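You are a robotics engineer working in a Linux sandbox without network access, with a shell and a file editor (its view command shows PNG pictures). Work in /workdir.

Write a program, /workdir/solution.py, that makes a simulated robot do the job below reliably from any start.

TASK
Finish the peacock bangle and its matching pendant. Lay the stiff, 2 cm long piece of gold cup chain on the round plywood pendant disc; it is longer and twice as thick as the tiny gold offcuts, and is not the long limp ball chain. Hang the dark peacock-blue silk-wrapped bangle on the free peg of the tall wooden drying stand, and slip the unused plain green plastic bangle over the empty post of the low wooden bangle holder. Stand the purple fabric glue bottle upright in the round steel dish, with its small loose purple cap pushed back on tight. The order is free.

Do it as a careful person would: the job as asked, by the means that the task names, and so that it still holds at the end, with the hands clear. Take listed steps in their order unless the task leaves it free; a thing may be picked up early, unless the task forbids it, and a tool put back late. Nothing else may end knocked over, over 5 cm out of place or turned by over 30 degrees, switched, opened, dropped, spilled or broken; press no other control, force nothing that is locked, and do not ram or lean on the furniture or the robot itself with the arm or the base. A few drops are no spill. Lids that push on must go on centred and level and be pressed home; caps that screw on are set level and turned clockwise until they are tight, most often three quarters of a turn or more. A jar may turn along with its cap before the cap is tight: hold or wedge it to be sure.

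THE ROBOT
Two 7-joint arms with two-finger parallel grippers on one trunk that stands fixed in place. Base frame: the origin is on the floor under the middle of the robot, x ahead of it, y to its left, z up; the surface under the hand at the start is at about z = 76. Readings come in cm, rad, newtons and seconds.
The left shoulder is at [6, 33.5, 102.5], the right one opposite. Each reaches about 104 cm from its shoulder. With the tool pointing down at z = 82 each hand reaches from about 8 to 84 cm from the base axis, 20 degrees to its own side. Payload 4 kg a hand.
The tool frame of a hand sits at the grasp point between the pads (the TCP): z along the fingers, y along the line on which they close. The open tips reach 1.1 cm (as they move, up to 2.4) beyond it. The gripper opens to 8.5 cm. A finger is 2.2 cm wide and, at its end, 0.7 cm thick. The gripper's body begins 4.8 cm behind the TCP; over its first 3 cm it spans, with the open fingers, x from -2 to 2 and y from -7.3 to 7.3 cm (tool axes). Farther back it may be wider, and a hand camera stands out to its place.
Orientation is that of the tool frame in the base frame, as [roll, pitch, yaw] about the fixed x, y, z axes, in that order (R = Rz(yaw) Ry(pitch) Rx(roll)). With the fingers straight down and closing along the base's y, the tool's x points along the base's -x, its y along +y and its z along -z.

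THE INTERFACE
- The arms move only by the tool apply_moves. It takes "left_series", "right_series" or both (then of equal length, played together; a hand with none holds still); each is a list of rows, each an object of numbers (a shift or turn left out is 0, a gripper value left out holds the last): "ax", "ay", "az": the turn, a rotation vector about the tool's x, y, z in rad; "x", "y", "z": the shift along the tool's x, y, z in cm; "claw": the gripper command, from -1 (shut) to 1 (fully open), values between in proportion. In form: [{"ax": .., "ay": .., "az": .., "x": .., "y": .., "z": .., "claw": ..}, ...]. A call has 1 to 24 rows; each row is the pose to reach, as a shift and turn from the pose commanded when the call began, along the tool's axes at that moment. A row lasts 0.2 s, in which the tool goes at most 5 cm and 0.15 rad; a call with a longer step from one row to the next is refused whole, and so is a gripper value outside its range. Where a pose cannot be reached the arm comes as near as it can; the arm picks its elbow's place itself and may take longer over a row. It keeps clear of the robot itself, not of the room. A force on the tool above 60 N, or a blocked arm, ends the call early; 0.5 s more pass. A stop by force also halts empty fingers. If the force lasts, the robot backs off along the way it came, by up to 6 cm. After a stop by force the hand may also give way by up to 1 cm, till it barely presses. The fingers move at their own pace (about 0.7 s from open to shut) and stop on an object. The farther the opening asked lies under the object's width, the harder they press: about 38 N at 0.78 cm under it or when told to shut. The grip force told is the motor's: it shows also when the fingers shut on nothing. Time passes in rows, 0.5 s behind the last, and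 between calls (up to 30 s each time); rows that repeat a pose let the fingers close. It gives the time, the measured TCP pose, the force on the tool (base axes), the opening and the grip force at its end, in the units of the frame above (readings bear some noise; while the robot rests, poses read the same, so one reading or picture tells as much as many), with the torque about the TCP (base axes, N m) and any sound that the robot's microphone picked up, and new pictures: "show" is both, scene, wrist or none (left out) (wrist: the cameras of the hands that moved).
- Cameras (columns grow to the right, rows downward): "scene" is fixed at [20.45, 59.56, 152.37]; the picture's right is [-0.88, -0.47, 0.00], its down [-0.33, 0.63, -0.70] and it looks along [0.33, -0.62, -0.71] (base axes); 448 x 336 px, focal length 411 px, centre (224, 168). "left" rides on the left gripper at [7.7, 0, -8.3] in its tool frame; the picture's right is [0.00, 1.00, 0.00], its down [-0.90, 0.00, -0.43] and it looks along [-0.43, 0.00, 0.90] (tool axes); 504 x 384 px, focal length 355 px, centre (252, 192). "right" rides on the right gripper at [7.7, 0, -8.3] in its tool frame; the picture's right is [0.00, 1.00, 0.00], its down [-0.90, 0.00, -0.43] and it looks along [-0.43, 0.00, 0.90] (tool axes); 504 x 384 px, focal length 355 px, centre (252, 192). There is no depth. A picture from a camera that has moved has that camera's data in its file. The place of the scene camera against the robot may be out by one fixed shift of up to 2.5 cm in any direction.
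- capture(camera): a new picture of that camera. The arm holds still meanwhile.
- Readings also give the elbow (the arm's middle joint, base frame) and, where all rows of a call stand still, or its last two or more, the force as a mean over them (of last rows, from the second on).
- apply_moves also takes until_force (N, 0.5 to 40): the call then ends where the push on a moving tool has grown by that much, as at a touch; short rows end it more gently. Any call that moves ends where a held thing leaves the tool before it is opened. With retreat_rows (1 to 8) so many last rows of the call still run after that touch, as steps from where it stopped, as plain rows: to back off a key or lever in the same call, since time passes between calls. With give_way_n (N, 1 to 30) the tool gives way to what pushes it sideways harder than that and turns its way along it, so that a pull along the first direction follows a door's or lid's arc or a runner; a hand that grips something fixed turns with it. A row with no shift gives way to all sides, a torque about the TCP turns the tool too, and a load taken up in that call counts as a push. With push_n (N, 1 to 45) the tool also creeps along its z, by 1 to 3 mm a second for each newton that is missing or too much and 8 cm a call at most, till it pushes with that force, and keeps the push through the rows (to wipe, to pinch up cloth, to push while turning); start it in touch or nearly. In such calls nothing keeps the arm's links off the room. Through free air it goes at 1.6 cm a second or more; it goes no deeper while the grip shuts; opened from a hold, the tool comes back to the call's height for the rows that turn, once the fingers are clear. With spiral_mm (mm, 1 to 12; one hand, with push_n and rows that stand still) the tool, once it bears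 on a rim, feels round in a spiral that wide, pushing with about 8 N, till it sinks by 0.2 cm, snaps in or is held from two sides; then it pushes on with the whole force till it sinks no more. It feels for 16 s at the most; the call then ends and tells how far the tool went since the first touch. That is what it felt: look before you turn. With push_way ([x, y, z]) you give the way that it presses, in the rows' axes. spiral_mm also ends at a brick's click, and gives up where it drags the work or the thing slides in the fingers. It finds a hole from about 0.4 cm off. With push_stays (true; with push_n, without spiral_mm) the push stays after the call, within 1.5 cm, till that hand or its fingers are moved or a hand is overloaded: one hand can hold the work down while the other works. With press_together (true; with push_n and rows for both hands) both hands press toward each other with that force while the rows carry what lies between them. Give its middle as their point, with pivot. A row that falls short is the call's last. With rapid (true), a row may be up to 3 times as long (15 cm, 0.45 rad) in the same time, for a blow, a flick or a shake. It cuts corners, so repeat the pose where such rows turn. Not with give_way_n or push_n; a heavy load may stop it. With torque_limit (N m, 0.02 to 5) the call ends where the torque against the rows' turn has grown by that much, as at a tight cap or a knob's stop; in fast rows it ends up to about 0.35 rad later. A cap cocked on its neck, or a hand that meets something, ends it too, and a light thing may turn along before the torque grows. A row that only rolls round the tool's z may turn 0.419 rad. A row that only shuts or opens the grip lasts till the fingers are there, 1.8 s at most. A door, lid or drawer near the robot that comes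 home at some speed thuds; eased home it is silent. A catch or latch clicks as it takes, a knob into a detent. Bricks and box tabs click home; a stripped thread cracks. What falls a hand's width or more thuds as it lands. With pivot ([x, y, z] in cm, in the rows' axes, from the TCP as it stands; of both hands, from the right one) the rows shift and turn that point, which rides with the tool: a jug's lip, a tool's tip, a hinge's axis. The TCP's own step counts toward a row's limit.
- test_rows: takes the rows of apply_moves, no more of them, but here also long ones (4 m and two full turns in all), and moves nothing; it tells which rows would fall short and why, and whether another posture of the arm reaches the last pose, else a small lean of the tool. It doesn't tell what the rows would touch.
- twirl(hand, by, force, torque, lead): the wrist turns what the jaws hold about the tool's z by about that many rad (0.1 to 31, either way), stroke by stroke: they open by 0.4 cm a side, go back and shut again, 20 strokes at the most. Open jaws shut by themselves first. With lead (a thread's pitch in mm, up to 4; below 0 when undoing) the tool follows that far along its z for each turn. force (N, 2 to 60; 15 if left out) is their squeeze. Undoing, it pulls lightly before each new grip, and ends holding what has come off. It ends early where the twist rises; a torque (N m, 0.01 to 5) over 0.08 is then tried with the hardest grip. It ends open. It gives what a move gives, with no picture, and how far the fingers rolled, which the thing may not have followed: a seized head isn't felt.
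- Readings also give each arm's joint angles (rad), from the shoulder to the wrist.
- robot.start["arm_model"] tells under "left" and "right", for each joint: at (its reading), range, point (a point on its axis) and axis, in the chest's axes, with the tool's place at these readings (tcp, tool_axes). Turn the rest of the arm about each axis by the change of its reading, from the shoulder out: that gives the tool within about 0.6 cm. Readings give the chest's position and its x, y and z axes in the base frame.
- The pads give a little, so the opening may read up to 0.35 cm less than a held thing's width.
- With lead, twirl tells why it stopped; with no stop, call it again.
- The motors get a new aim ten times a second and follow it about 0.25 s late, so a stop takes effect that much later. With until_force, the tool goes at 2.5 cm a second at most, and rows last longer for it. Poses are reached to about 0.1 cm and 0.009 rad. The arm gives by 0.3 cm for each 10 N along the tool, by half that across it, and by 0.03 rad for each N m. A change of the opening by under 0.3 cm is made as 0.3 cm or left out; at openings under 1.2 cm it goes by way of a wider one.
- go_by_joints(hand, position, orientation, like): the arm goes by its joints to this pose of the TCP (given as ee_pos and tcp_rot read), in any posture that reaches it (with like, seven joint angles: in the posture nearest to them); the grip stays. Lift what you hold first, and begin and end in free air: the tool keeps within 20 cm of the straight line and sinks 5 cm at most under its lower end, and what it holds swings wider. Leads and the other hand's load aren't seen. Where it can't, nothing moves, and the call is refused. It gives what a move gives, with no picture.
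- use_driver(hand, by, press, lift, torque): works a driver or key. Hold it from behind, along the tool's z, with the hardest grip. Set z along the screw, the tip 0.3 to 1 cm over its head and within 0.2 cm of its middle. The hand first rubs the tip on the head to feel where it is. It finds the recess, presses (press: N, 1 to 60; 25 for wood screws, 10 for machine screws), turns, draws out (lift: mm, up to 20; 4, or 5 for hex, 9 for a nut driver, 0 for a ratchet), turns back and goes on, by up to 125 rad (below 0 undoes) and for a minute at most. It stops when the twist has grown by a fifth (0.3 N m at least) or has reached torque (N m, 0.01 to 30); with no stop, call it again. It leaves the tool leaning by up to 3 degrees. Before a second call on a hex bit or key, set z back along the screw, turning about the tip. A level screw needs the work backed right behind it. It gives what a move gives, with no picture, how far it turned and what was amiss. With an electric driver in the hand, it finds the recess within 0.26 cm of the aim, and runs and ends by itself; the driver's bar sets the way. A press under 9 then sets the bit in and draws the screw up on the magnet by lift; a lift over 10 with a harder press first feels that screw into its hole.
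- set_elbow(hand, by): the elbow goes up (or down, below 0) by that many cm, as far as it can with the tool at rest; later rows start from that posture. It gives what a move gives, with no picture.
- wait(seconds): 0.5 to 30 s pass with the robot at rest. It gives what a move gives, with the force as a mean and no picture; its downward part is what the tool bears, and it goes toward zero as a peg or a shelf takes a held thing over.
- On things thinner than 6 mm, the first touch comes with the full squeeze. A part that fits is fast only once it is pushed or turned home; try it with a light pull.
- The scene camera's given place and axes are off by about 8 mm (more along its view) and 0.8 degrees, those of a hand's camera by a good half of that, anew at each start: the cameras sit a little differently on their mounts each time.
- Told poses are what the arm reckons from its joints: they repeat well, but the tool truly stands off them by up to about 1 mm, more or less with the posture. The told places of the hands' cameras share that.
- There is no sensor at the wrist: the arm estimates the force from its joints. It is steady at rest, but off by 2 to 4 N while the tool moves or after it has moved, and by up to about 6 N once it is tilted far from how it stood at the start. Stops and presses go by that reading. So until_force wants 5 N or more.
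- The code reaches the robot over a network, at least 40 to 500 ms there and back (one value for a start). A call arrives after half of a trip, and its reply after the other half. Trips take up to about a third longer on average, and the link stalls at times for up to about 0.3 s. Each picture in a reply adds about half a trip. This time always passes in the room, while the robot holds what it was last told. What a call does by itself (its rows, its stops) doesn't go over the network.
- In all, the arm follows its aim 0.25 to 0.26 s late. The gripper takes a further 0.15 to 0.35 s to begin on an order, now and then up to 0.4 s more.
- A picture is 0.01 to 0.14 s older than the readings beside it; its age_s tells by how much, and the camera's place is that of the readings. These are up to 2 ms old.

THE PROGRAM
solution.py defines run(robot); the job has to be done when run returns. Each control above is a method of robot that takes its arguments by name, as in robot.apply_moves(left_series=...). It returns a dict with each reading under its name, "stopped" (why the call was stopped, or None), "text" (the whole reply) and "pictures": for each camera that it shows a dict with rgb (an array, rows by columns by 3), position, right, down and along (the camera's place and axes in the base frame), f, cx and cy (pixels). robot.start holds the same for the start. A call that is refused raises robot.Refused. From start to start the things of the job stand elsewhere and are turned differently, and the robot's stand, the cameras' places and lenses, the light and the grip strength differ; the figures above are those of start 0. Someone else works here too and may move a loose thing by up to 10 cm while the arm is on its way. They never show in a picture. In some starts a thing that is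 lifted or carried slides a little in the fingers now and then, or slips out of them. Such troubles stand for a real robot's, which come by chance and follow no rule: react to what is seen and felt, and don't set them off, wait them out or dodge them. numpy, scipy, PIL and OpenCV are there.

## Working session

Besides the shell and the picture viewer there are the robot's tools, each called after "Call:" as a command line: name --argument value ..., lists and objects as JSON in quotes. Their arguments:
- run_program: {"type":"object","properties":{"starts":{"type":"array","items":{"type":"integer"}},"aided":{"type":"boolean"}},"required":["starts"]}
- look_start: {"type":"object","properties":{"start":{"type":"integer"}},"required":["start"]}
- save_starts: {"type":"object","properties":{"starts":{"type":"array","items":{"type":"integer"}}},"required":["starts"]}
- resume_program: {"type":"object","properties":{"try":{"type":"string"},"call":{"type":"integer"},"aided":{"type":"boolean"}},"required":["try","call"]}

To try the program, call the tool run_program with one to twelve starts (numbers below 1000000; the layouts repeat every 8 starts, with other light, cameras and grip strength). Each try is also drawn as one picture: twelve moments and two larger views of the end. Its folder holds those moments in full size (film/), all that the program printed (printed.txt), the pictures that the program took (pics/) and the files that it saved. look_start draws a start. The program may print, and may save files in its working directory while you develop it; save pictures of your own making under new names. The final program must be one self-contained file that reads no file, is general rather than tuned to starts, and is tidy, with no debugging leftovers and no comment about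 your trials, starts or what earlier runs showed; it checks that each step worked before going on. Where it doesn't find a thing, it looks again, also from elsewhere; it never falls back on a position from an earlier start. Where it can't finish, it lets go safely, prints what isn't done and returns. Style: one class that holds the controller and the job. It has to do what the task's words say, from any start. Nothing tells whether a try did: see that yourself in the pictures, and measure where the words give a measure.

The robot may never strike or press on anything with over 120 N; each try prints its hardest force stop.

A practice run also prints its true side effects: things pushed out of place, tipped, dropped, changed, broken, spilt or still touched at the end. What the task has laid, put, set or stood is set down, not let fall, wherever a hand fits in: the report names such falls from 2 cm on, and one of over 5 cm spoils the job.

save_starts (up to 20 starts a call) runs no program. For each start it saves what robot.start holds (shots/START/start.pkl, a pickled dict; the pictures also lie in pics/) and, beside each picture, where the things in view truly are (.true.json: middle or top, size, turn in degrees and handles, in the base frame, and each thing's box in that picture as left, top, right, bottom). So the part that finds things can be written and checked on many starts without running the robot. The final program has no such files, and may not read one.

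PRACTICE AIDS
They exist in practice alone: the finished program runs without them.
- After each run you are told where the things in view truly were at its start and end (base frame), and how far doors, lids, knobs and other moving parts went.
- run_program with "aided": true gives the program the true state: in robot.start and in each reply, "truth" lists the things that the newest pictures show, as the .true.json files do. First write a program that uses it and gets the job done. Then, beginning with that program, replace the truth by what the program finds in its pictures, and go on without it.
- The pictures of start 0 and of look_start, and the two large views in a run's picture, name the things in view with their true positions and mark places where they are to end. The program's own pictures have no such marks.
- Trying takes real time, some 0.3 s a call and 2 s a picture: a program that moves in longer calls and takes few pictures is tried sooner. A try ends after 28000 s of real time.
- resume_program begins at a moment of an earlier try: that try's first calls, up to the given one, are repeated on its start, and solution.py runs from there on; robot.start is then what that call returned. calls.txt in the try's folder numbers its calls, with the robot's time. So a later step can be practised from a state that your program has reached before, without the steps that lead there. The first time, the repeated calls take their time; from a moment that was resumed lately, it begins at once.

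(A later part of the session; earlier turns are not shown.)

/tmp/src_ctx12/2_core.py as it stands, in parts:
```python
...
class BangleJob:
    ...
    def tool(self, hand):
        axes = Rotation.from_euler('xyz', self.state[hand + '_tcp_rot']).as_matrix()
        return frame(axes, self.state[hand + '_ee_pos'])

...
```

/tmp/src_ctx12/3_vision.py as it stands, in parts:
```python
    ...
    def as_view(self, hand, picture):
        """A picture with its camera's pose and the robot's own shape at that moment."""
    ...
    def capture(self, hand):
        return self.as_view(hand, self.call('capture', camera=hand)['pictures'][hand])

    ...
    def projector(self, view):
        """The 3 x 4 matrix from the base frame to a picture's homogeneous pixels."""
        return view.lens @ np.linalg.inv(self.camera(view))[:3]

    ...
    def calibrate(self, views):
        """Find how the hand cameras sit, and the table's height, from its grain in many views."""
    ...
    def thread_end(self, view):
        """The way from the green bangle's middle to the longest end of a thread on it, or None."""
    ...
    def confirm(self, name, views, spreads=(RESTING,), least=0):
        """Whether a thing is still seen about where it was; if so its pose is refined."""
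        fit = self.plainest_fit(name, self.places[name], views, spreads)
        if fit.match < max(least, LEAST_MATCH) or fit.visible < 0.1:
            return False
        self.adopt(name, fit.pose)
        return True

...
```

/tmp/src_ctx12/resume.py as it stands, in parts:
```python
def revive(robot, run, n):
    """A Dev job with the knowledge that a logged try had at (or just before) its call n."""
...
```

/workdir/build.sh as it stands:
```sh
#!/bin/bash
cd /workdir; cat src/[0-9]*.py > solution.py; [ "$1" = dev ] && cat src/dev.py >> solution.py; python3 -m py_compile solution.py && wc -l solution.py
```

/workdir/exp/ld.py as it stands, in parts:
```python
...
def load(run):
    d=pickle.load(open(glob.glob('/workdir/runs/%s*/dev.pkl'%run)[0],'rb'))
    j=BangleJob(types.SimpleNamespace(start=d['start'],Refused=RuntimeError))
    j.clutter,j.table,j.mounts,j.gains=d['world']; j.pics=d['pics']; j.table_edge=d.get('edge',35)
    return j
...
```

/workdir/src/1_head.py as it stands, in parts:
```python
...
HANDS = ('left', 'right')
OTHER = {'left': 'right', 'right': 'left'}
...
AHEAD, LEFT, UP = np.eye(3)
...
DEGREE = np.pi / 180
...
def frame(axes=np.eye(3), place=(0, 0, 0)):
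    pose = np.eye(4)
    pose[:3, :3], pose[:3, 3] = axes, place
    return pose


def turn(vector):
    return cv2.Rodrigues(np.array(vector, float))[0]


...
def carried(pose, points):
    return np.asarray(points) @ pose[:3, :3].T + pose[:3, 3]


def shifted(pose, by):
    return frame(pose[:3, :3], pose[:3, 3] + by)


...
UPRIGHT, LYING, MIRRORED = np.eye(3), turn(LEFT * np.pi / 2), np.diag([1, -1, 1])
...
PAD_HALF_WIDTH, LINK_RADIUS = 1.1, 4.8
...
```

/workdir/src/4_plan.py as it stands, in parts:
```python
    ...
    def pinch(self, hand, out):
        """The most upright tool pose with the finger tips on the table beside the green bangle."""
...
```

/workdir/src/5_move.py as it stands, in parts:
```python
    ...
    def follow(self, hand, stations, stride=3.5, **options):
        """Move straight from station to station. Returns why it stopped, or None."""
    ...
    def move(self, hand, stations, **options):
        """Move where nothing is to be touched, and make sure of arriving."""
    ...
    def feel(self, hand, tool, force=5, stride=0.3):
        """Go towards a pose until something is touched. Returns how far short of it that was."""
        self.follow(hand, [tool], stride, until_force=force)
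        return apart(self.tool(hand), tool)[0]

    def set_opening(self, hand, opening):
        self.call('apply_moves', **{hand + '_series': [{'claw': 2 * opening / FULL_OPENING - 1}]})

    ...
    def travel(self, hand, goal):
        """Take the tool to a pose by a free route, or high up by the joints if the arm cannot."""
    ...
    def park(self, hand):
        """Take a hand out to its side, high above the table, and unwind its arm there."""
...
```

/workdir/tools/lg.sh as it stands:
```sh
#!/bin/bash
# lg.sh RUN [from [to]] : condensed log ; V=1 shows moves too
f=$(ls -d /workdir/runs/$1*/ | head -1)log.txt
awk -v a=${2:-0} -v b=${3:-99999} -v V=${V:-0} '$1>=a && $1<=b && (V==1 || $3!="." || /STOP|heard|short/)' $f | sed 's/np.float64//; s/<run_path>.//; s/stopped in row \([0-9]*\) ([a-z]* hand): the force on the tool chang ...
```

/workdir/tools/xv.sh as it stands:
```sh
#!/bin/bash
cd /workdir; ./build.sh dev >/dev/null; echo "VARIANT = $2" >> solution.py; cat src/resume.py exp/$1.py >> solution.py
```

View /workdir/view/a.png

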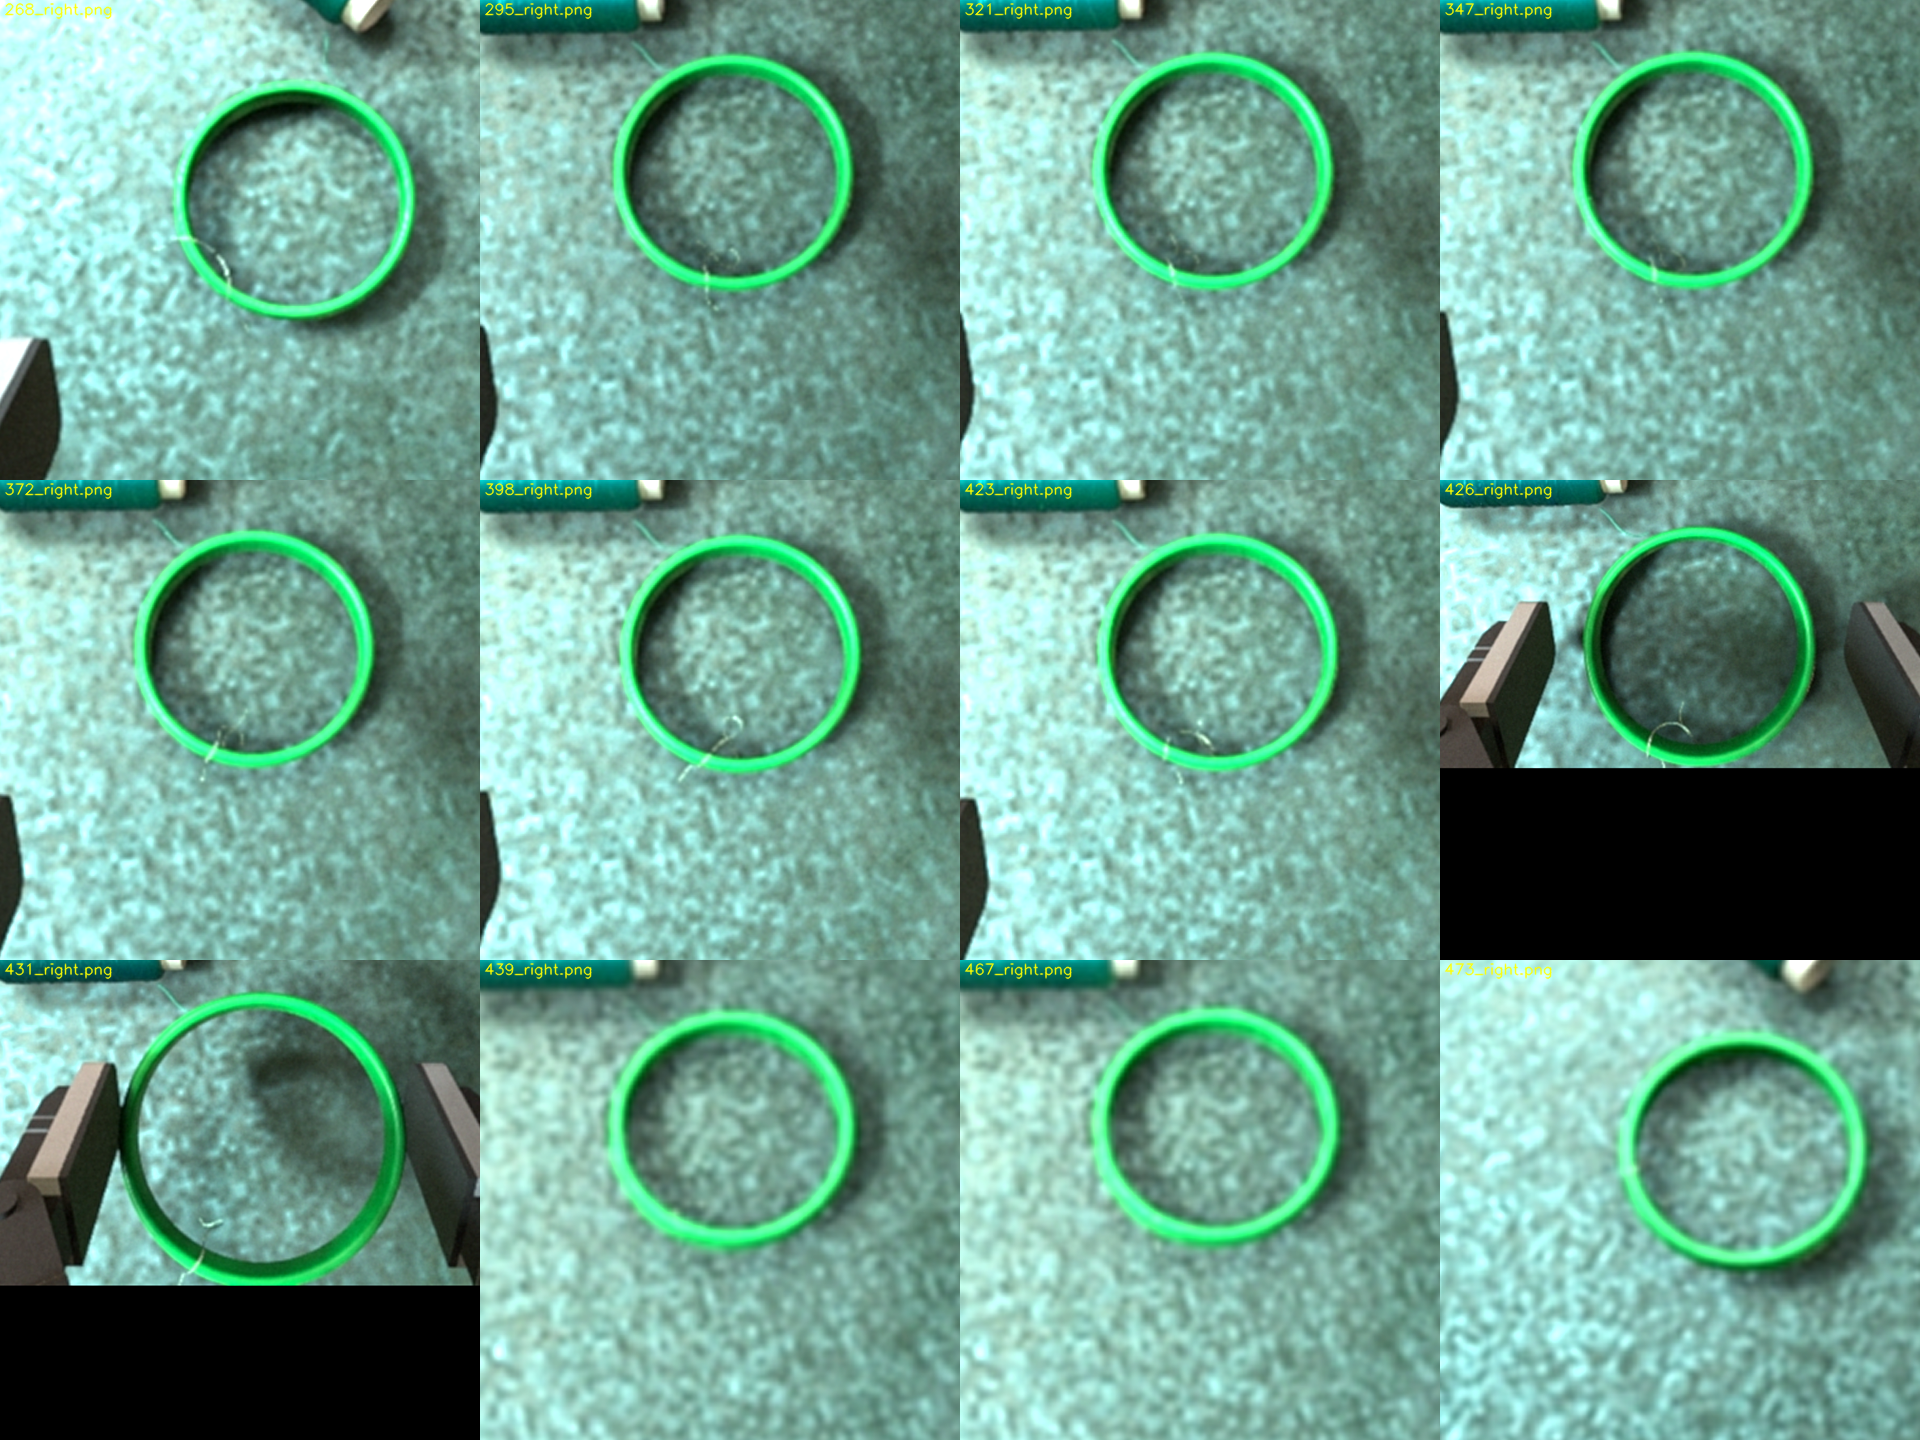

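```bash
cd /workdir && ls -t exp/*.py | head -12; cat src/resume.py; echo ----; cat exp/x16.py | head -70; echo ----; cat exp/x17.py | head -70; echo ---; awk '$1>=225 && $1<=290' runs/071_start117/calls.txt | awk '{printf "%s:%s:%s ", $1,$2,substr($4,1,5)} END{print ""}'
```

```text
exp/x18.py
exp/_sol.py
exp/q13.py
exp/q12.py
exp/q11.py
exp/q10.py
exp/q9.py
exp/q8.py
exp/q7.py
exp/q6.py
exp/q5.py
exp/q4.py


def revive(robot, run, n):
    """A Dev job with the knowledge that a logged try had at (or just before) its call n."""
    np.set_printoptions(precision=2, suppress=True, linewidth=200)
    import glob
    d = pickle.load(open(glob.glob('/workdir/runs/%s*/dev.pkl' % run)[0], 'rb'))
    now = dict(robot.start)

    class R:
        start = d['start']
        def __getattr__(s, k): return getattr(robot, k)
    j = Dev(R()); j.clutter, j.table, j.mounts, j.gains = d['world']
    p = [p for p in d['pics'] if p['n'] <= n][-1]
    j.state.update(p['state']); j.state.update(now); j.places = dict(p['places']); j.held = p['held']; j.calibrated = True; j.table_edge = d.get('edge', 35); j.n = n
    return j


def finish(j):
    pickle.dump(dict(pics=j.pics, start=j.robot.start, world=(j.clutter, j.table, j.mounts, j.gains), edge=j.table_edge), open('dev.pkl', 'wb'))
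----


def run(robot):
    RUN, N, LIKE, MODE = VARIANT
    j = revive(robot, RUN, LIKE); j.n = N; j.capped = True
    hand = 'right'; ims = []
    P0 = j.places['green']
    j.held = Record(name='green', hand=hand, grip=j.grip_of('green', j.tool(hand)), spot=None, tries=0, match=.78)
    del j.places['green']
    spot = P0[:3, 3] + np.array([-3.05, 0.9, 0.55]); j.threads = spot[None]
    def snap(tag):
        v = j.capture(hand); im = cv2.resize(v.rgb[264:, 162:342, ::-1], None, fx=2.1, fy=2.1, interpolation=cv2.INTER_CUBIC)
        im = np.clip(im * 1.5, 0, 255).astype(np.uint8)
        P = j.known()['green']; s = carried(j.tool(hand), in_tool)
        cv2.putText(im, '%s t%.0f z%.1f' % (tag, np.degrees(np.arccos(np.clip(abs(P[2, 2]), 0, 1))), s[2] - j.table), (5, 20), 0, 0.6, (0, 255, 255), 2); ims.append(im)
    level = j.tool(hand); in_tool = carried(np.linalg.inv(level), spot)
    points, boxes = j.obstacles(), hand_boxes(j.opening(hand))
    away = (P0[:3, 3] - spot) * [1, 1, 0]; away /= np.linalg.norm(away)
    def station(angle, shift=0.0, least=0.5, roll=0.0):
        axes = level[:3, :3] @ turn(LEFT * np.copysign(angle * DEGREE, level[2, 0])) @ turn(UP * roll * DEGREE)
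        poses = [frame(axes, spot + shift * away + rise * UP - axes @ in_tool) for rise in np.arange(least, 14, 0.5)]
        costs = [0.2 * i + j.crowding(hand, pose, boxes, points, laden=True) for i, pose in enumerate(poses)]
        return poses[np.argmin(costs)]
    try:
        snap('0')
        for k, st in enumerate(MODE):
            if st == 'w': j.call('wait', seconds=2)
            else: j.follow(hand, [station(*st)], stride=0.7)
            snap(str(k + 1))
    finally:
        ims += [np.zeros_like(ims[0])] * (-len(ims) % 4)
        cv2.imwrite('/workdir/view/a.png' if os.access('/workdir/view', os.W_OK) else 'a.png', np.vstack([np.hstack(ims[i:i + 4]) for i in range(0, len(ims), 4)]))
----


def run(robot):
    RUN, N, LIKE, ANGLE, GAP, OPEN, TILT = VARIANT
    j = revive(robot, RUN, LIKE); j.n = N; j.capped = True
    hand = 'right'; ims = []
    P0 = j.places['green']; c = P0[:3, 3]
    def snap(tag, pt=None):
        v = j.capture(hand); s = carried(j.projector(v), np.array([spot if pt is None else pt]))[0]; p = s[:2] / s[2]; k = 190 / (4.5 * v.lens[0, 0] / s[2])
        im = cv2.warpAffine(v.rgb[..., ::-1], np.array([[k, 0, 190 - k * p[0]], [0, k, 190 - k * p[1]]]), (380, 380), flags=cv2.INTER_CUBIC)
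        im = np.clip(im * 1.6, 0, 255).astype(np.uint8)
        cv2.putText(im, '%s w%.2f' % (tag, j.opening(hand)), (5, 20), 0, 0.6, (0, 255, 255), 2); ims.append(im)
    out = turn(UP * ANGLE * DEGREE)[:, 0]
    spot = c + 3.45 * out
    try:
        snap('before')
        axes = leaning((ANGLE - 180) * DEGREE, TILT * DEGREE)
        tool = frame(axes, [*(c + (3.45 + GAP + 1.1) * out)[:2], j.table + tip_reach(0) + 0.2])
        j.set_opening(hand, OPEN)
        j.move(hand, [shifted(tool, 4 * UP)]); snap('over')
        j.feel(hand, tool); snap('down')
        j.set_opening(hand, 0); snap('shut')
        j.move(hand, [shifted(tool, 1.5 * UP + 0.5 * out)], stride=0.7); snap('up')
        j.move(hand, [shifted(tool, 1.5 * UP + 2.5 * out), shifted(tool, 0.2 * UP + 2.5 * out)], stride=0.7); snap('out')
        j.set_opening(hand, OPEN); j.call('wait', seconds=1); snap('open')
        j.move(hand, [shifted(tool, 6 * UP + 1.0 * out)]); snap('away')
    finally:
        ims += [np.zeros_like(ims[0])] * (-len(ims) % 4)
        cv2.imwrite('/workdir/view/a.png', np.vstack([np.hstack(ims[i:i + 4]) for i in range(0, len(ims), 4)]))
---
225:395.4:apply 226:399.5:apply 227:400.8:apply 228:401.1:test_ 229:406.0:apply 230:407.3:apply 231:409.9:apply 232:410.1:captu 233:410.6:test_ 234:415.5:apply 235:418.1:apply 236:419.8:apply 237:420.1:test_ 238:425.0:apply 239:426.3:apply 240:428.9:apply 241:430.2:apply 242:433.3:apply 243:434.8:apply 244:438.8:apply 245:440.3:apply 246:442.0:wait 247:443.9:apply 248:448.8:test_ 249:453.7:apply 250:456.2:apply 251:457.1:apply 252:457.4:test_ 253:462.2:apply 254:463.7:apply 255:466.4:apply 256:466.6:captu 257:467.0:test_ 258:471.9:apply 259:474.8:apply 260:475.6:apply 261:476.0:test_ 262:480.9:apply 263:482.3:apply 264:485.0:apply 265:486.3:apply 266:489.3:apply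 267:490.6:apply 268:494.7:apply 269:495.9:apply 270:497.6:wait 271:499.5:apply 272:503.6:test_ 273:508.5:apply 274:511.0:apply 275:511.9:apply 276:512.2:test_ 277:517.1:apply 278:518.5:apply 279:521.2:apply 280:521.4:captu 281:521.9:test_ 282:526.7:apply 283:529.6:apply 284:530.5:apply 285:530.8:test_ 286:535.7:apply 287:536.9:apply 288:539.6:apply 289:540.9:apply 290:544.0:apply 
```

```bash
cd /workdir && for s in 86 90 93; do echo "== $s"; V=1 W=170 tools/lg.sh 069_start$s | awk '/== pick green/{c++} c==1' | head -32; done
```

```text
== 86
219 355 == pick green
221 366 . l 21 [64.11 31.42 112.13] hd-39 t34 w8.53 g0.1 F [0 -1 1] q [-0.1 0.4 0.2 1.4 -0.6 1.1 0.6] e142 
222 369 . l 13 [50.01 60.03 111.98] hd30 t20 w8.53 g0.1 F [0 0 0] q [-0.2 0.2 0.5 1.4 -0.2 1.2 0.2] e143 
223 370 . r 1 [83.34 -22.52 89.75] hd0 t57 w8.36 g0.1 F [2 3 1] q [0.3 0.8 0.1 1.6 -0.4 -0.3 0.2] e130 
225 373 . r 10 [73.35 -11.87 89.76] hd15 t35 w8.36 g0.1 F [1 2 2] q [0.4 0.7 0.2 1.5 -0.4 0.3 0.2] e134 
226 374 . r 4 [73.41 -11.86 85.54] hd15 t35 w8.36 g0.1 F [2 1 1] q [0.4 0.8 0.2 1.5 -0.4 0.2 0.3] e132 
227 374 FIT green [78.59 -10.47 76.65] ax [0. 0. 1.] d [0.05 -0.02 0.] 0deg m0.92 v1.00 c0.00
227 374 == pluck_thread 
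228 376 . r 1 [73.41 -11.85 85.55] hd15 t35 w2.01 g0.1 F [2 1 1] q [0.4 0.8 0.2 1.5 -0.4 0.2 0.3] e132 
230 381 . r 16 [74.19 -7.99 85.47] hd19 t4 w2.01 g0.1 F [0 1 0] q [0.4 1.2 0.5 0.5 -0.5 1.5 -0.9] e117 
231 382 . r 3 [74.59 -7.79 82.59] hd19 t4 w2.01 g0.0 F [1 1 2] q [0.4 1.2 0.5 0.5 -0.5 1.4 -0.9] e116 
232 383 . r 3 [74.73 -7.75 80.09] hd17 t4 w2.01 g0.0 F [-1 2 0] q [0.4 1.3 0.5 0.5 -0.5 1.4 -0.9] e115 
233 386 . r 12 {'until_force': 5} [74.67 -7.78 78.55] hd16 t4 w2.01 g0.1 F [-2 2 2] q [0.5 1.3 0.5 0.5 -0.5 1.4 -0.8] e114 STOP r11 touch
234 387 . r 1 [74.67 -7.79 78.54] hd16 t4 w0.00 g26.7 F [-1 2 2] q [0.5 1.3 0.5 0.5 -0.5 1.4 -0.8] e114 
235 391 . r 16 [73.08 -6.62 78.81] hd17 t4 w0.00 g26.3 F [0 1 1] q [0.5 1.2 0.5 0.6 -0.5 1.3 -0.8] e116 
236 392 . r 1 [73.08 -6.62 78.82] hd17 t4 w2.01 g0.1 F [0 1 1] q [0.5 1.2 0.5 0.6 -0.5 1.3 -0.8] e116 
236 392 SETBACK green bangle a thread had to be laid aside first
238 396 . r 6 [73.01 -6.63 84.58] hd17 t4 w2.01 g0.0 F [0 2 2] q [0.5 1.2 0.5 0.5 -0.5 1.4 -0.9] e118 
238 396 PLAN green ('right', (0.9))
== 90
225 405 == pick green
227 417 . r 21 [61.16 -46.14 111.94] hd-5 t29 w6.09 g0.1 F [0 0 0] q [-0. 0.3 0.4 1.5 -0.3 1. 0.2] e143 
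228 419 . r 8 [50.06 -59.97 112.02] hd-30 t20 w6.09 g0.1 F [1 1 0] q [-0.2 0.2 0.5 1.4 -0.2 1.2 0.2] e143 
230 425 . l 21 [67.92 29.86 112.06] hd-33 t47 w8.50 g0.0 F [3 0 -2] q [-0.2 0.3 0.1 1.5 -0.8 0.8 0.8] e142 
231 430 . l 14 [49.93 60.1 112.03] hd31 t20 w8.50 g0.1 F [0 0 -2] q [-0.2 0.2 0.5 1.4 -0.2 1.2 0.2] e143 
232 431 . r 1 [50.03 -59.97 112.04] hd-30 t20 w8.36 g0.1 F [0 1 0] q [-0.2 0.2 0.5 1.4 -0.2 1.2 0.2] e143 
234 437 . r 23 [73.45 -6.86 112.06] hd15 t35 w8.36 g0.0 F [0 0 -2] q [0.5 0.6 0.2 1. -0. 1. -0.1] e138 
235 440 . r 10 [73.38 -6.8 85.51] hd15 t35 w8.36 g0.1 F [0 1 -1] q [0.5 0.8 0.1 1.5 -0.1 0.3 -0.1] e131 
236 440 FIT green [78.55 -5.45 76.62] ax [0. 0. 1.] d [-0.05 0.02 0.] 0deg m0.92 v1.00 c0.00
236 440 == pluck_thread 
237 442 . r 1 [73.47 -6.82 85.55] hd16 t35 w1.99 g0.0 F [0 0 -2] q [0.5 0.8 0.1 1.5 -0.1 0.3 -0.1] e131 
239 446 . r 15 [73.98 -2.98 85.48] hd20 t8 w1.99 g0.1 F [-1 0 0] q [0.5 1.2 0.4 0.5 -0.3 1.4 -1.] e119 
240 448 . r 3 [74.49 -2.85 82.6] hd22 t8 w1.99 g0.1 F [-1 1 1] q [0.5 1.2 0.3 0.5 -0.3 1.3 -0.9] e117 
241 449 . r 3 [74.49 -2.85 80.1] hd22 t8 w1.99 g0.0 F [-1 0 1] q [0.5 1.2 0.3 0.5 -0.3 1.3 -0.9] e116 
242 452 . r 12 {'until_force': 5} [74.5 -2.82 78.63] hd22 t8 w1.99 g0.2 F [-1 0 5] q [0.5 1.2 0.3 0.6 -0.3 1.2 -0.9] e116 
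243 454 . r 1 [74.43 -2.93 78.48] hd19 t8 w0.00 g24.6 F [-2 -2 5] q [0.5 1.2 0.3 0.6 -0.3 1.2 -0.9] e116 
244 458 . r 17 [72.87 -1.57 78.64] hd22 t8 w0.00 g25.1 F [-1 1 0] q [0.5 1.2 0.3 0.7 -0.3 1.2 -0.9] e117 
245 460 . r 1 [72.88 -1.58 78.65] hd22 t8 w1.99 g0.0 F [-1 1 0] q [0.5 1.2 0.3 0.7 -0.3 1.2 -0.9] e117 
245 460 SETBACK green bangle a thread had to be laid aside first
247 463 . r 6 [72.87 -1.66 84.69] hd20 t8 w1.99 g0.0 F [0 -1 0] q [0.5 1.2 0.3 0.6 -0.3 1.3 -1.] e119 
247 463 PLAN green ('right', (0.9))
== 93
310 662 == pick green
312 676 . r 21 [60.31 -45.94 112.06] hd-6 t28 w6.05 g0.1 F [-2 -1 -1] q [0.3 0.3 0.8 1.5 -0.4 1. 0.3] e143 
313 678 . r 8 [50.05 -59.94 112.] hd-31 t20 w6.05 g0.0 F [-1 0 0] q [0.1 0.3 0.9 1.4 -0.3 1.2 0.3] e143 
315 684 . l 21 [67.09 33.3 111.98] hd-43 t37 w8.53 g0.0 F [-1 -2 1] q [-0. 0.5 0.4 1.3 -0.8 1.2 0.7] e140 
316 688 . l 14 [50.1 59.93 112.18] hd31 t20 w8.53 g0.0 F [0 -2 0] q [0. 0.3 0.8 1.4 -0.3 1.2 0.2] e143 
317 690 . r 1 [50.07 -59.91 112.01] hd-30 t20 w8.33 g0.0 F [-1 0 0] q [0.1 0.3 0.9 1.4 -0.3 1.2 0.3] e143 
319 696 . r 21 [74.04 -6.86 112.05] hd29 t34 w8.33 g0.0 F [-1 -1 -1] q [0.5 0.6 0.5 0.9 -0.5 1.1 0.4] e136 
320 697 . r 3 [75.22 -4.18 112.] hd30 t35 w8.33 g0.1 F [-2 0 0] q [0.5 0.7 0.5 0.9 -0.5 1.1 0.4] e135 
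321 700 . r 10 [75.23 -4.14 85.53] hd30 t35 w8.33 g0.1 F [-1 0 -1] q [0.5 0.9 0.2 1.3 -0.7 0.4 0.7] e129 
322 700 FIT green [79.71 -1.46 76.59] ax [0. 0. 1.] d [-0.15 0.02 0.] 0deg m0.91 v1.00 c0.00
322 700 == pluck_thread 
323 703 . r 1 [75.24 -4.14 85.55] hd30 t35 w1.97 g0.0 F [-1 0 -1] q [0.5 0.9 0.2 1.3 -0.7 0.4 0.7] e129 
325 708 . r 15 [74.53 -0.2 85.4] hd24 t10 w1.97 g0.2 F [-1 -1 -2] q [0.6 1.2 0.7 0.5 -0.6 1.4 -0.7] e117 
326 710 . r 3 [74.94 0.07 82.66] hd24 t10 w1.97 g0.0 F [-1 -1 -1] q [0.6 1.3 0.6 0.5 -0.6 1.3 -0.7] e115 
327 711 . r 3 [75.03 0.04 80.1] hd23 t10 w1.97 g0.1 F [-1 0 -1] q [0.6 1.3 0.6 0.5 -0.6 1.3 -0.7] e114 
328 714 . r 12 {'until_force': 5} [74.93 0.04 78.68] hd24 t10 w1.97 g0.0 F [-2 0 0] q [0.6 1.3 0.6 0.5 -0.6 1.3 -0.7] e114 STOP r12 touch
329 716 . r 1 [74.95 0.04 78.68] hd24 t10 w0.00 g27.5 F [-2 1 0] q [0.6 1.3 0.6 0.5 -0.6 1.3 -0.7] e114 
330 720 . r 16 [73.11 0.77 78.93] hd24 t10 w0.00 g28.4 F [-2 0 -1] q [0.6 1.2 0.6 0.6 -0.6 1.2 -0.6] e116 
331 722 . r 1 [73.11 0.76 78.93] hd24 t10 w2.01 g0.1 F [-2 0 -1] q [0.6 1.2 0.6 0.6 -0.6 1.2 -0.6] e116 
331 722 SETBACK green bangle a thread had to be laid aside first
333 726 . r 6 [73.13 0.78 84.64] hd24 t10 w2.01 g0.2 F [-1 0 -1] q [0.6 1.2 0.6 0.6 -0.6 1.3 -0.7] e118 
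333 726 PLAN green ('right', (0.8))
```

```bash
cd /workdir && cat exp/ld.py | head -50; cat src/dev.py | sed -n 1,40p
```

```text
from off import *
def load(run):
    d=pickle.load(open(glob.glob('/workdir/runs/%s*/dev.pkl'%run)[0],'rb'))
    j=BangleJob(types.SimpleNamespace(start=d['start'],Refused=RuntimeError))
    j.clutter,j.table,j.mounts,j.gains=d['world']; j.pics=d['pics']; j.table_edge=d.get('edge',35)
    return j
def at(j,n,hand=None):
    p=[p for p in j.pics if p['n']==n and hand in (None,p['hand'])][0]
    j.state.update(p['state']); j.places=dict(p['places']); j.held=p['held'] and Record(**vars(p['held']))
    return j.as_view(p['hand'],dict(p['pic'],rgb=cv2.imdecode(p['png'],1)))
def crop(j,v,pt,half,size=500):
    s=carried(j.projector(v),np.array([pt]))[0]; c=s[:2]/s[2]; k=size/2/(half*v.lens[0,0]/s[2])
    return cv2.warpAffine(v.rgb[...,::-1],np.array([[k,0,size/2-k*c[0]],[0,k,size/2-k*c[1]]]),(size,size),flags=cv2.INTER_CUBIC)


# ------------------------------------------------------------------ development wrapper (not shipped)
import pickle, time, traceback, os


class Dev(BangleJob):
    def __init__(self, robot):
        self.out = open('log.txt', 'w', buffering=1); self.n = 0; self.nfit = 0; self.depth = 0; self.quiet = 0; self.pics = []
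        os.makedirs('fits', exist_ok=True)
        super().__init__(robot)

    def note(self, *a):
        print('%3d %5.0f' % (self.n, self.state.get('time_s', 0)), *a, file=self.out)

    def call(self, control, **kw):
        self.n += 1
        try:
            r = super().call(control, **kw)
        except self.robot.Refused as e:
            self.note('REFUSED', control, e); raise
        h = 'left' if 'left_series' in kw else 'right' if 'right_series' in kw else kw.get('hand')
        txt = [l for l in r['text'].split('\n') if any(k in l for k in ('heard', 'reach', 'short', 'stop', 'block', 'left the', 'slip'))]
        if control == 'test_rows':
            if 'fall short' in r['text']: self.note('TEST', h, r['text'][:330].replace('\n', ' '))
        elif h:
            T = self.tool(h); z = T[:3, 2]; rows = kw.get(h + '_series', [])
            opts = {k: v for k, v in kw.items() if k in ('until_force', 'push_n')}
            self.note('  .' if control == 'apply_moves' else control, h[0], len(rows), opts or '', T[:3, 3].round(2), 'hd%.0f t%.0f%s' % (np.degrees(np.arctan2(z[1], z[0])), np.degrees(np.arccos(-z[2])), 'f' * int(T[2, 0] < -0.02)),
                      'w%.2f g%.1f' % (self.state[h + '_opening'], self.state[h + '_grasp_force']), 'F', np.round(self.state[h + '_ft_force']).astype(int), 'q', np.round(self.state[h + '_joint angles'], 1), 'e%.0f' % self.state[h + '_elbow'][2], 'STOP ' + str(r['stopped']) if r['stopped'] else '', ' | '.join(t for t in txt if 'stop' not in t)[:200])
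        elif txt: self.note(control, txt)
        return r

    def as_view(self, hand, picture):
        v = super().as_view(hand, picture); v.n = self.n
        self.pics.append(dict(n=self.n, hand=hand, pic={k: a for k, a in picture.items() if k != 'rgb'}, png=cv2.imencode('.png', picture['rgb'])[1],
                              state={k: a for k, a in self.state.items() if k not in ('pictures', 'text', 'arm_model', 'truth')}, places=dict(self.places), held=self.held and Record(**vars(self.held))))
        return v

    def search(self, name, views):
```

```bash
cd /workdir && cat > exp/mk117.py <<'EOF'
"""Rebuild a job state for a logged final try from its saved pictures and a dev try of the same layout."""
from ld import *
import json
run, like = sys.argv[1], sys.argv[2]
j=load(like); d=glob.glob(f'/workdir/runs/{run}*')[0]
def view(f):
    p=json.load(open(f[:-3]+'json')); p['rgb']=cv2.imread(f)[...,::-1].copy()
    v=j.as_view(f[:-4].split('_')[-1],p); v.hidden=np.zeros(p['rgb'].shape[:2],bool); return v
fs=[f for f in sorted(glob.glob(d+'/pics/*.png')) if 'scene' not in f][:18]
j.mounts={h:np.eye(4) for h in HANDS}
j.calibrate([view(f) for f in fs])
print(j.table,j.mounts)
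pickle.dump((j.mounts,j.gains,j.table),open(f'/workdir/exp/cal_{run}.pkl','wb'))
for n in sys.argv[3:]:
    v=view(glob.glob(f'{d}/pics/{n}_*.png')[0]); j.places={'green':frame(UPRIGHT,[78.6,-0.4,j.table+0.6])}; j.held=None
    j.confirm('green',[v]); w=j.thread_end(v)
    print(n,j.places['green'][:3,3].round(2),None if w is None else np.degrees(np.arctan2(w[1],w[0])).round())
    if w is not None:
        j.plucked.append(w)
        for h in HANDS:
            p=j.pinch(h,w); print('   ',h,round(p.cost,2),None if p.tool is None else np.degrees(np.arccos(-p.tool[2,2])).round())
EOF
cd exp && python3 mk117.py 071_start117 069_start93 268 295 321 347 372 398 423; grep -n "== pick green" ../runs/069_start93/log.txt
```

```text
76.1334199741254 {'left': array([[ 1.  , -0.01, -0.  ,  0.12],
       [ 0.01,  1.  ,  0.01, -0.53],
       [ 0.  , -0.01,  1.  ,  0.48],
       [ 0.  ,  0.  ,  0.  ,  1.  ]]), 'right': array([[ 1.  ,  0.  ,  0.  , -0.24],
       [-0.  ,  1.  ,  0.01, -0.13],
       [-0.  , -0.01,  1.  , -0.83],
       [ 0.  ,  0.  ,  0.  ,  1.  ]])}
268 [78.57 -0.29 76.73] 144.0
    left 3.56 8.0
    right 4.9 12.0
295 [78.74 -0.36 76.73] 156.0
    left 3.61 8.0
    right 4.46 10.0
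321 [78.78 -0.37 76.73] 144.0
    left 3.68 8.0
    right 4.98 12.0
347 [78.82 -0.38 76.73] 150.0
    left 3.66 8.0
    right 4.76 12.0
372 [78.83 -0.41 76.73] 141.0
    left 3.76 8.0
    right 5.13 12.0
398 [78.65 -0.55 76.73] 148.0
    left 3.63 8.0
    right 4.69 10.0
423 [78.73 -0.47 76.73] 135.0
    left 3.81 8.0
    right 5.35 12.0
305:310   662 == pick green
327:333   726 == pick green
```

```bash
cd /workdir && cat > exp/x19.py <<'EOF'


def run(robot):
    CAL, LIKE, N, PLACE, STEPS = VARIANT
    j = revive(robot, LIKE, N); j.n = 0; j.capped = True
    j.mounts, j.gains, j.table = pickle.load(open(f'/workdir/exp/cal_{CAL}.pkl', 'rb'))
    j.places['green'] = frame(UPRIGHT, [*PLACE, j.table + 0.6])
    eye = min(HANDS, key=lambda h: np.linalg.norm(j.tool(h)[:2, 3] - PLACE)); hover = j.tool(eye); ims = []
    c0 = j.places['green'][:3, 3] + 3.4 * turn(UP * 150 * DEGREE)[:, 0]
    def snap(hand, tag):
        v = j.capture(hand); s = carried(j.projector(v), np.array([c0]))[0]; p = s[:2] / s[2]; k = 190 / (4.5 * v.lens[0, 0] / s[2])
        im = cv2.warpAffine(v.rgb[..., ::-1], np.array([[k, 0, 190 - k * p[0]], [0, k, 190 - k * p[1]]]), (380, 380), flags=cv2.INTER_CUBIC)
        im = np.clip(im * 1.5, 0, 255).astype(np.uint8)
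        cv2.putText(im, '%s w%.2f' % (tag, j.opening(hand)), (5, 20), 0, 0.6, (0, 255, 255), 2); ims.append(im); return v
    try:
        v = snap(eye, 'before')
        for hand, radius, height, opening in STEPS:
            j.confirm('green', [v]); out = j.thread_end(v)
            if out is None: break
            j.plucked.append(out)
            tool = j.pinch(hand, out).tool
            tool = shifted(tool, (radius - 3.55 - PAD_HALF_WIDTH) * out + height * UP)
            j.park(OTHER[hand]); j.set_opening(hand, opening)
            j.travel(hand, shifted(tool, 4 * UP)); snap(hand, 'over')
            j.move(hand, [shifted(tool, 1.5 * UP)])
            j.feel(hand, shifted(tool, -0.6 * UP), stride=0.2); snap(hand, 'down')
            j.set_opening(hand, 0); snap(hand, 'shut')
            j.move(hand, [shifted(tool, 2 * UP)], stride=0.7); snap(hand, 'up')
            j.move(hand, [shifted(tool, 2 * UP + 3.5 * out), shifted(tool, 0.6 * UP + 3.5 * out), shifted(tool, 0.6 * UP + 3 * out)], stride=0.7); snap(hand, 'out')
            j.set_opening(hand, opening); snap(hand, 'open')
            j.move(hand, [shifted(tool, 6 * UP + 2 * out)])
            if hand != eye: j.park(hand)
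            j.set_opening(eye, 8.3); j.travel(eye, hover); v = snap(eye, 'after')
    finally:
        ims += [np.zeros_like(ims[0])] * (-len(ims) % 4)
        cv2.imwrite('/workdir/view/a.png', np.vstack([np.hstack(ims[i:i + 4]) for i in range(0, len(ims), 4)]))
EOF
tools/xv.sh x19 "('071_start117','069_start93',322,(78.7,-0.4),[('left',3.3,1.15,2.5)])"
```

```text
(no output)
```

Call:
resume_program --try "071_start117" --call 255

```text
start 117: the program crashed; ended at 495 s after 16 calls; force stops 0; side effects: none; picture: runs/072_start117/film.png
truly, at the start (base frame, cm): gold cup chain middle [76.3, 29.7, 76.2], turned 6.0 degrees; plywood pendant disc middle [50.1, 22.2, 76.1], turned -3.0 degrees; peacock silk bangle middle [80.1, 19.2, 76.6], turned -90.0 degrees; drying peg top [55.0, -25.5, 92.7], turned -90.0 degrees; plastic bangle middle [78.6, -0.4, 76.6], turned -90.0 degrees; front bangle post top [52.4, 36.0, 77.4], turned -90.0 degrees; fabric glue bottle middle [73.2, 5.3, 77.9], turned 94.0 degrees; steel dish middle [93.2, -8.5, 77.6], turned -83.0 degrees; beaded silk bangle middle [53.2, -14.5, 89.7], turned -90.0 degrees; beaded silk bangle middle [55.6, -14.5, 89.7], turned -90.0 degrees; beaded silk bangle middle [58.0, -14.5, 89.7], turned -90.0 degrees; plastic bangle middle [61.5, 36.1, 82.9], turned -18.0 degrees; plastic bangle middle [61.7, 35.9, 81.7], turned -36.0 degrees; plastic bangle middle [61.6, 36.1, 80.5], turned -54.0 degrees; plastic bangle middle [61.4, 35.8, 79.3], turned -72.0 degrees; bangle holder middle [57.0, 36.0, 80.6], turned -90.0 degrees
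truly, at the end (base frame, cm): gold cup chain middle [76.3, 29.7, 76.2], turned 6.0 degrees; plywood pendant disc middle [50.1, 22.2, 76.1], turned -3.0 degrees; peacock silk bangle middle [80.1, 19.2, 76.6], turned -90.0 degrees; drying peg top [55.0, -25.5, 92.7], turned -90.0 degrees; plastic bangle middle [78.9, -0.3, 76.6], turned -89.0 degrees; front bangle post top [52.4, 36.0, 77.4], turned -90.0 degrees; fabric glue bottle middle [93.2, -8.5, 84.0], turned -180.0 degrees; steel dish middle [93.2, -8.5, 77.6], turned -83.0 degrees; thread wisp middle [76.7, 1.2, 76.3]; thread scrap middle [82.8, 0.9, 76.0]; silk thread spool middle [85.3, 3.0, 77.4], turned 166.0 degrees; silk thread spool middle [89.0, 5.1, 77.4], turned 165.0 degrees; gold ball chain middle [77.3, 15.1, 76.1]; tweezers middle [73.5, -14.4, 76.4], turned -2.0 degrees; pearl bead chain middle [72.9, 17.4, 76.1]; tweezer leg middle [72.3, -14.9, 76.4], turned to -0.0 degrees (shut 0.0, open 5.0)
truly, parts that move: tweezer leg turns from 0 (shut) to 5 (open) degrees: -0 at the start, -0 to -0 on the way, -0 at the end; red stone drawer slides from 0 (shut) to 105 (open) mm: 0 at the start, 0 to 0 on the way, 0 at the end
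Traceback (most recent call last):
  File "solution.py", line 1861, in run
    j.move(hand, [shifted(tool, 2 * UP)], stride=0.7); snap(hand, 'up')
    ~~~~~~^^^^^^^^^^^^^^^^^^^^^^^^^^^^^^^^^^^^^^^^^^^
  File "solution.py", line 1119, in move
    raise Setback(f'the {hand} hand was stopped: {stopped}')
<run_path>.Setback: the left hand was stopped: stopped in row 4 (left hand): the held thing left the tool; the commanded pose is now the measured one
```

View /workdir/view/a.png

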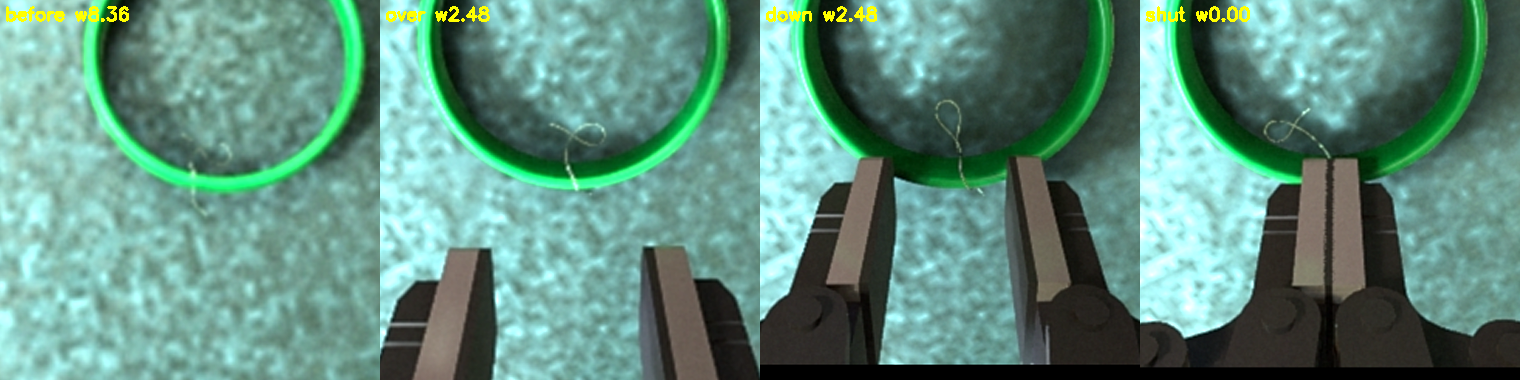

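```bash
cd /workdir && V=1 W=190 tools/lg.sh 072
```

```text
 1 466 FIT green [78.76 -0.34 76.73] ax [0. 0. 1.] d [0.06 0.06 0.] 0deg m0.92 v1.00 c0.00
 3 472 . r 21 [59.46 -34.96 112.28] hd-22 t26 w8.36 g0.0 F [1 -1 -1] q [-0.1 0.2 -0.2 1.4 0.3 1.1 -0.6] e143 
 4 475 . r 11 [49.99 -59.96 112.1] hd-29 t20 w8.36 g0.1 F [1 -1 1] q [-0.6 0.2 0. 1.4 -0. 1.2 0.] e143 
 5 476 . l 1 [50.01 60.07 112.29] hd31 t20 w2.48 g0.0 F [2 -1 1] q [-0.2 0.2 0.5 1.4 -0.2 1.2 0.2] e143 
 7 482 . l 21 [68.63 8.53 109.42] hd-14 t9 w2.48 g0.2 F [-1 -2 0] q [0.4 0.9 0.2 0.2 -0.1 1.8 0.] e128 
 8 484 . l 4 [67.89 4.86 107.58] hd-27 t8 w2.48 g0.2 F [1 -1 -1] q [0.4 1. 0.1 0.2 -0.1 1.8 0.1] e126 
 9 486 . l 10 [75.6 1.42 83.92] hd-26 t8 w2.48 g0.0 F [-1 1 -1] q [0.4 1.3 0.1 0.2 -0.1 1.5 0.1] e113 
 11 488 . l 3 [75.55 1.38 81.29] hd-23 t8 w2.48 g0.0 F [0 -1 0] q [0.4 1.3 0.1 0.3 -0.1 1.4 0.1] e113 
 12 491 . l 13 {'until_force': 5} [75.66 1.33 79.5] hd-27 t8 w2.48 g0.3 F [0 0 2] q [0.4 1.3 0.1 0.3 -0.1 1.3 0.1] e113 
 14 493 . l 1 [75.63 1.33 79.54] hd-26 t8 w0.00 g27.7 F [1 -1 3] q [0.4 1.3 0.1 0.3 -0.1 1.3 0.1] e113 
 16 495 . l 6 [75.59 1.33 81.33] hd-26 t8 w0.00 g30.4 F [0 0 -1] q [0.4 1.3 0.1 0.3 -0.1 1.4 0.1] e113 STOP stopped in row 4 (left hand): the held thing left the tool; the commanded pose is 
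```

```bash
cd /workdir && python3 - <<'EOF'
s=open('exp/x19.py').read()
a=s.index("            j.move(hand, [shifted(tool, 2 * UP)], stride=0.7)"); b=s.index("            j.set_opening(hand, opening); snap(hand, 'open')")
s=s[:a]+"""            for up, far in PATH:
                why = j.follow(hand, [shifted(tool, up * UP + far * out)], stride=0.3); snap(hand, '%.1f %.1f %s' % (up, far, 'X' if why else ''))
"""+s[b:]
s=s.replace("for hand, radius, height, opening in STEPS","for hand, radius, height, opening, PATH in STEPS")
open('exp/x19.py','w').write(s)
EOF
tools/xv.sh x19 "('071_start117','069_start93',322,(78.7,-0.4),[('left',3.3,1.15,2.5,[(0.4,0),(0.9,0),(1.5,0),(2.2,0),(2.2,2),(0.6,3)])])"
```

```text
(no output)
```

Call:
resume_program --try "071_start117" --call 255

```text
start 117: the program ran to its end; ended at 529 s after 39 calls; force stops 0; side effects: none; picture: runs/073_start117/film.png
truly, at the start (base frame, cm): gold cup chain middle [76.3, 29.7, 76.2], turned 6.0 degrees; plywood pendant disc middle [50.1, 22.2, 76.1], turned -3.0 degrees; peacock silk bangle middle [80.1, 19.2, 76.6], turned -90.0 degrees; drying peg top [55.0, -25.5, 92.7], turned -90.0 degrees; plastic bangle middle [78.6, -0.4, 76.6], turned -90.0 degrees; front bangle post top [52.4, 36.0, 77.4], turned -90.0 degrees; fabric glue bottle middle [73.2, 5.3, 77.9], turned 94.0 degrees; steel dish middle [93.2, -8.5, 77.6], turned -83.0 degrees; beaded silk bangle middle [53.2, -14.5, 89.7], turned -90.0 degrees; beaded silk bangle middle [55.6, -14.5, 89.7], turned -90.0 degrees; beaded silk bangle middle [58.0, -14.5, 89.7], turned -90.0 degrees; plastic bangle middle [61.5, 36.1, 82.9], turned -18.0 degrees; plastic bangle middle [61.7, 35.9, 81.7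], turned -36.0 degrees; plastic bangle middle [61.6, 36.1, 80.5], turned -54.0 degrees; plastic bangle middle [61.4, 35.8, 79.3], turned -72.0 degrees; bangle holder middle [57.0, 36.0, 80.6], turned -90.0 degrees
truly, at the end (base frame, cm): gold cup chain middle [76.3, 29.7, 76.2], turned 6.0 degrees; plywood pendant disc middle [50.1, 22.2, 76.1], turned -3.0 degrees; peacock silk bangle middle [80.1, 19.2, 76.6], turned -90.0 degrees; drying peg top [55.0, -25.5, 92.7], turned -90.0 degrees; plastic bangle middle [78.8, -0.3, 76.6], turned -89.0 degrees; front bangle post top [52.4, 36.0, 77.4], turned -90.0 degrees; fabric glue bottle middle [93.2, -8.5, 84.0], turned -180.0 degrees; steel dish middle [93.2, -8.5, 77.6], turned -83.0 degrees; thread wisp middle [73.3, 2.6, 76.2]; silk thread spool middle [85.3, 3.0, 77.4], turned 166.0 degrees; silver thread end middle [84.2, 10.3, 76.0]; gold ball chain middle [77.3, 15.1, 76.1]; tweezers middle [73.5, -14.4, 76.4], turned -2.0 degrees; teal thread end middle [88.7, 1.3, 76.1]; silk thread spool middle [89.0, 5.1, 77.4], turned 165.0 degrees; tweezer leg middle [72.3, -14.9, 76.4], turned to -0.0 degrees (shut 0.0, open 5.0)
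truly, parts that move: tweezer leg turns from 0 (shut) to 5 (open) degrees: -0 at the start, -0 to -0 on the way, -0 at the end; kitchen scale tare button slides from 0 (shut) to 2 (open) mm: -0 at the start, -0 to -0 on the way, -0 at the end
```

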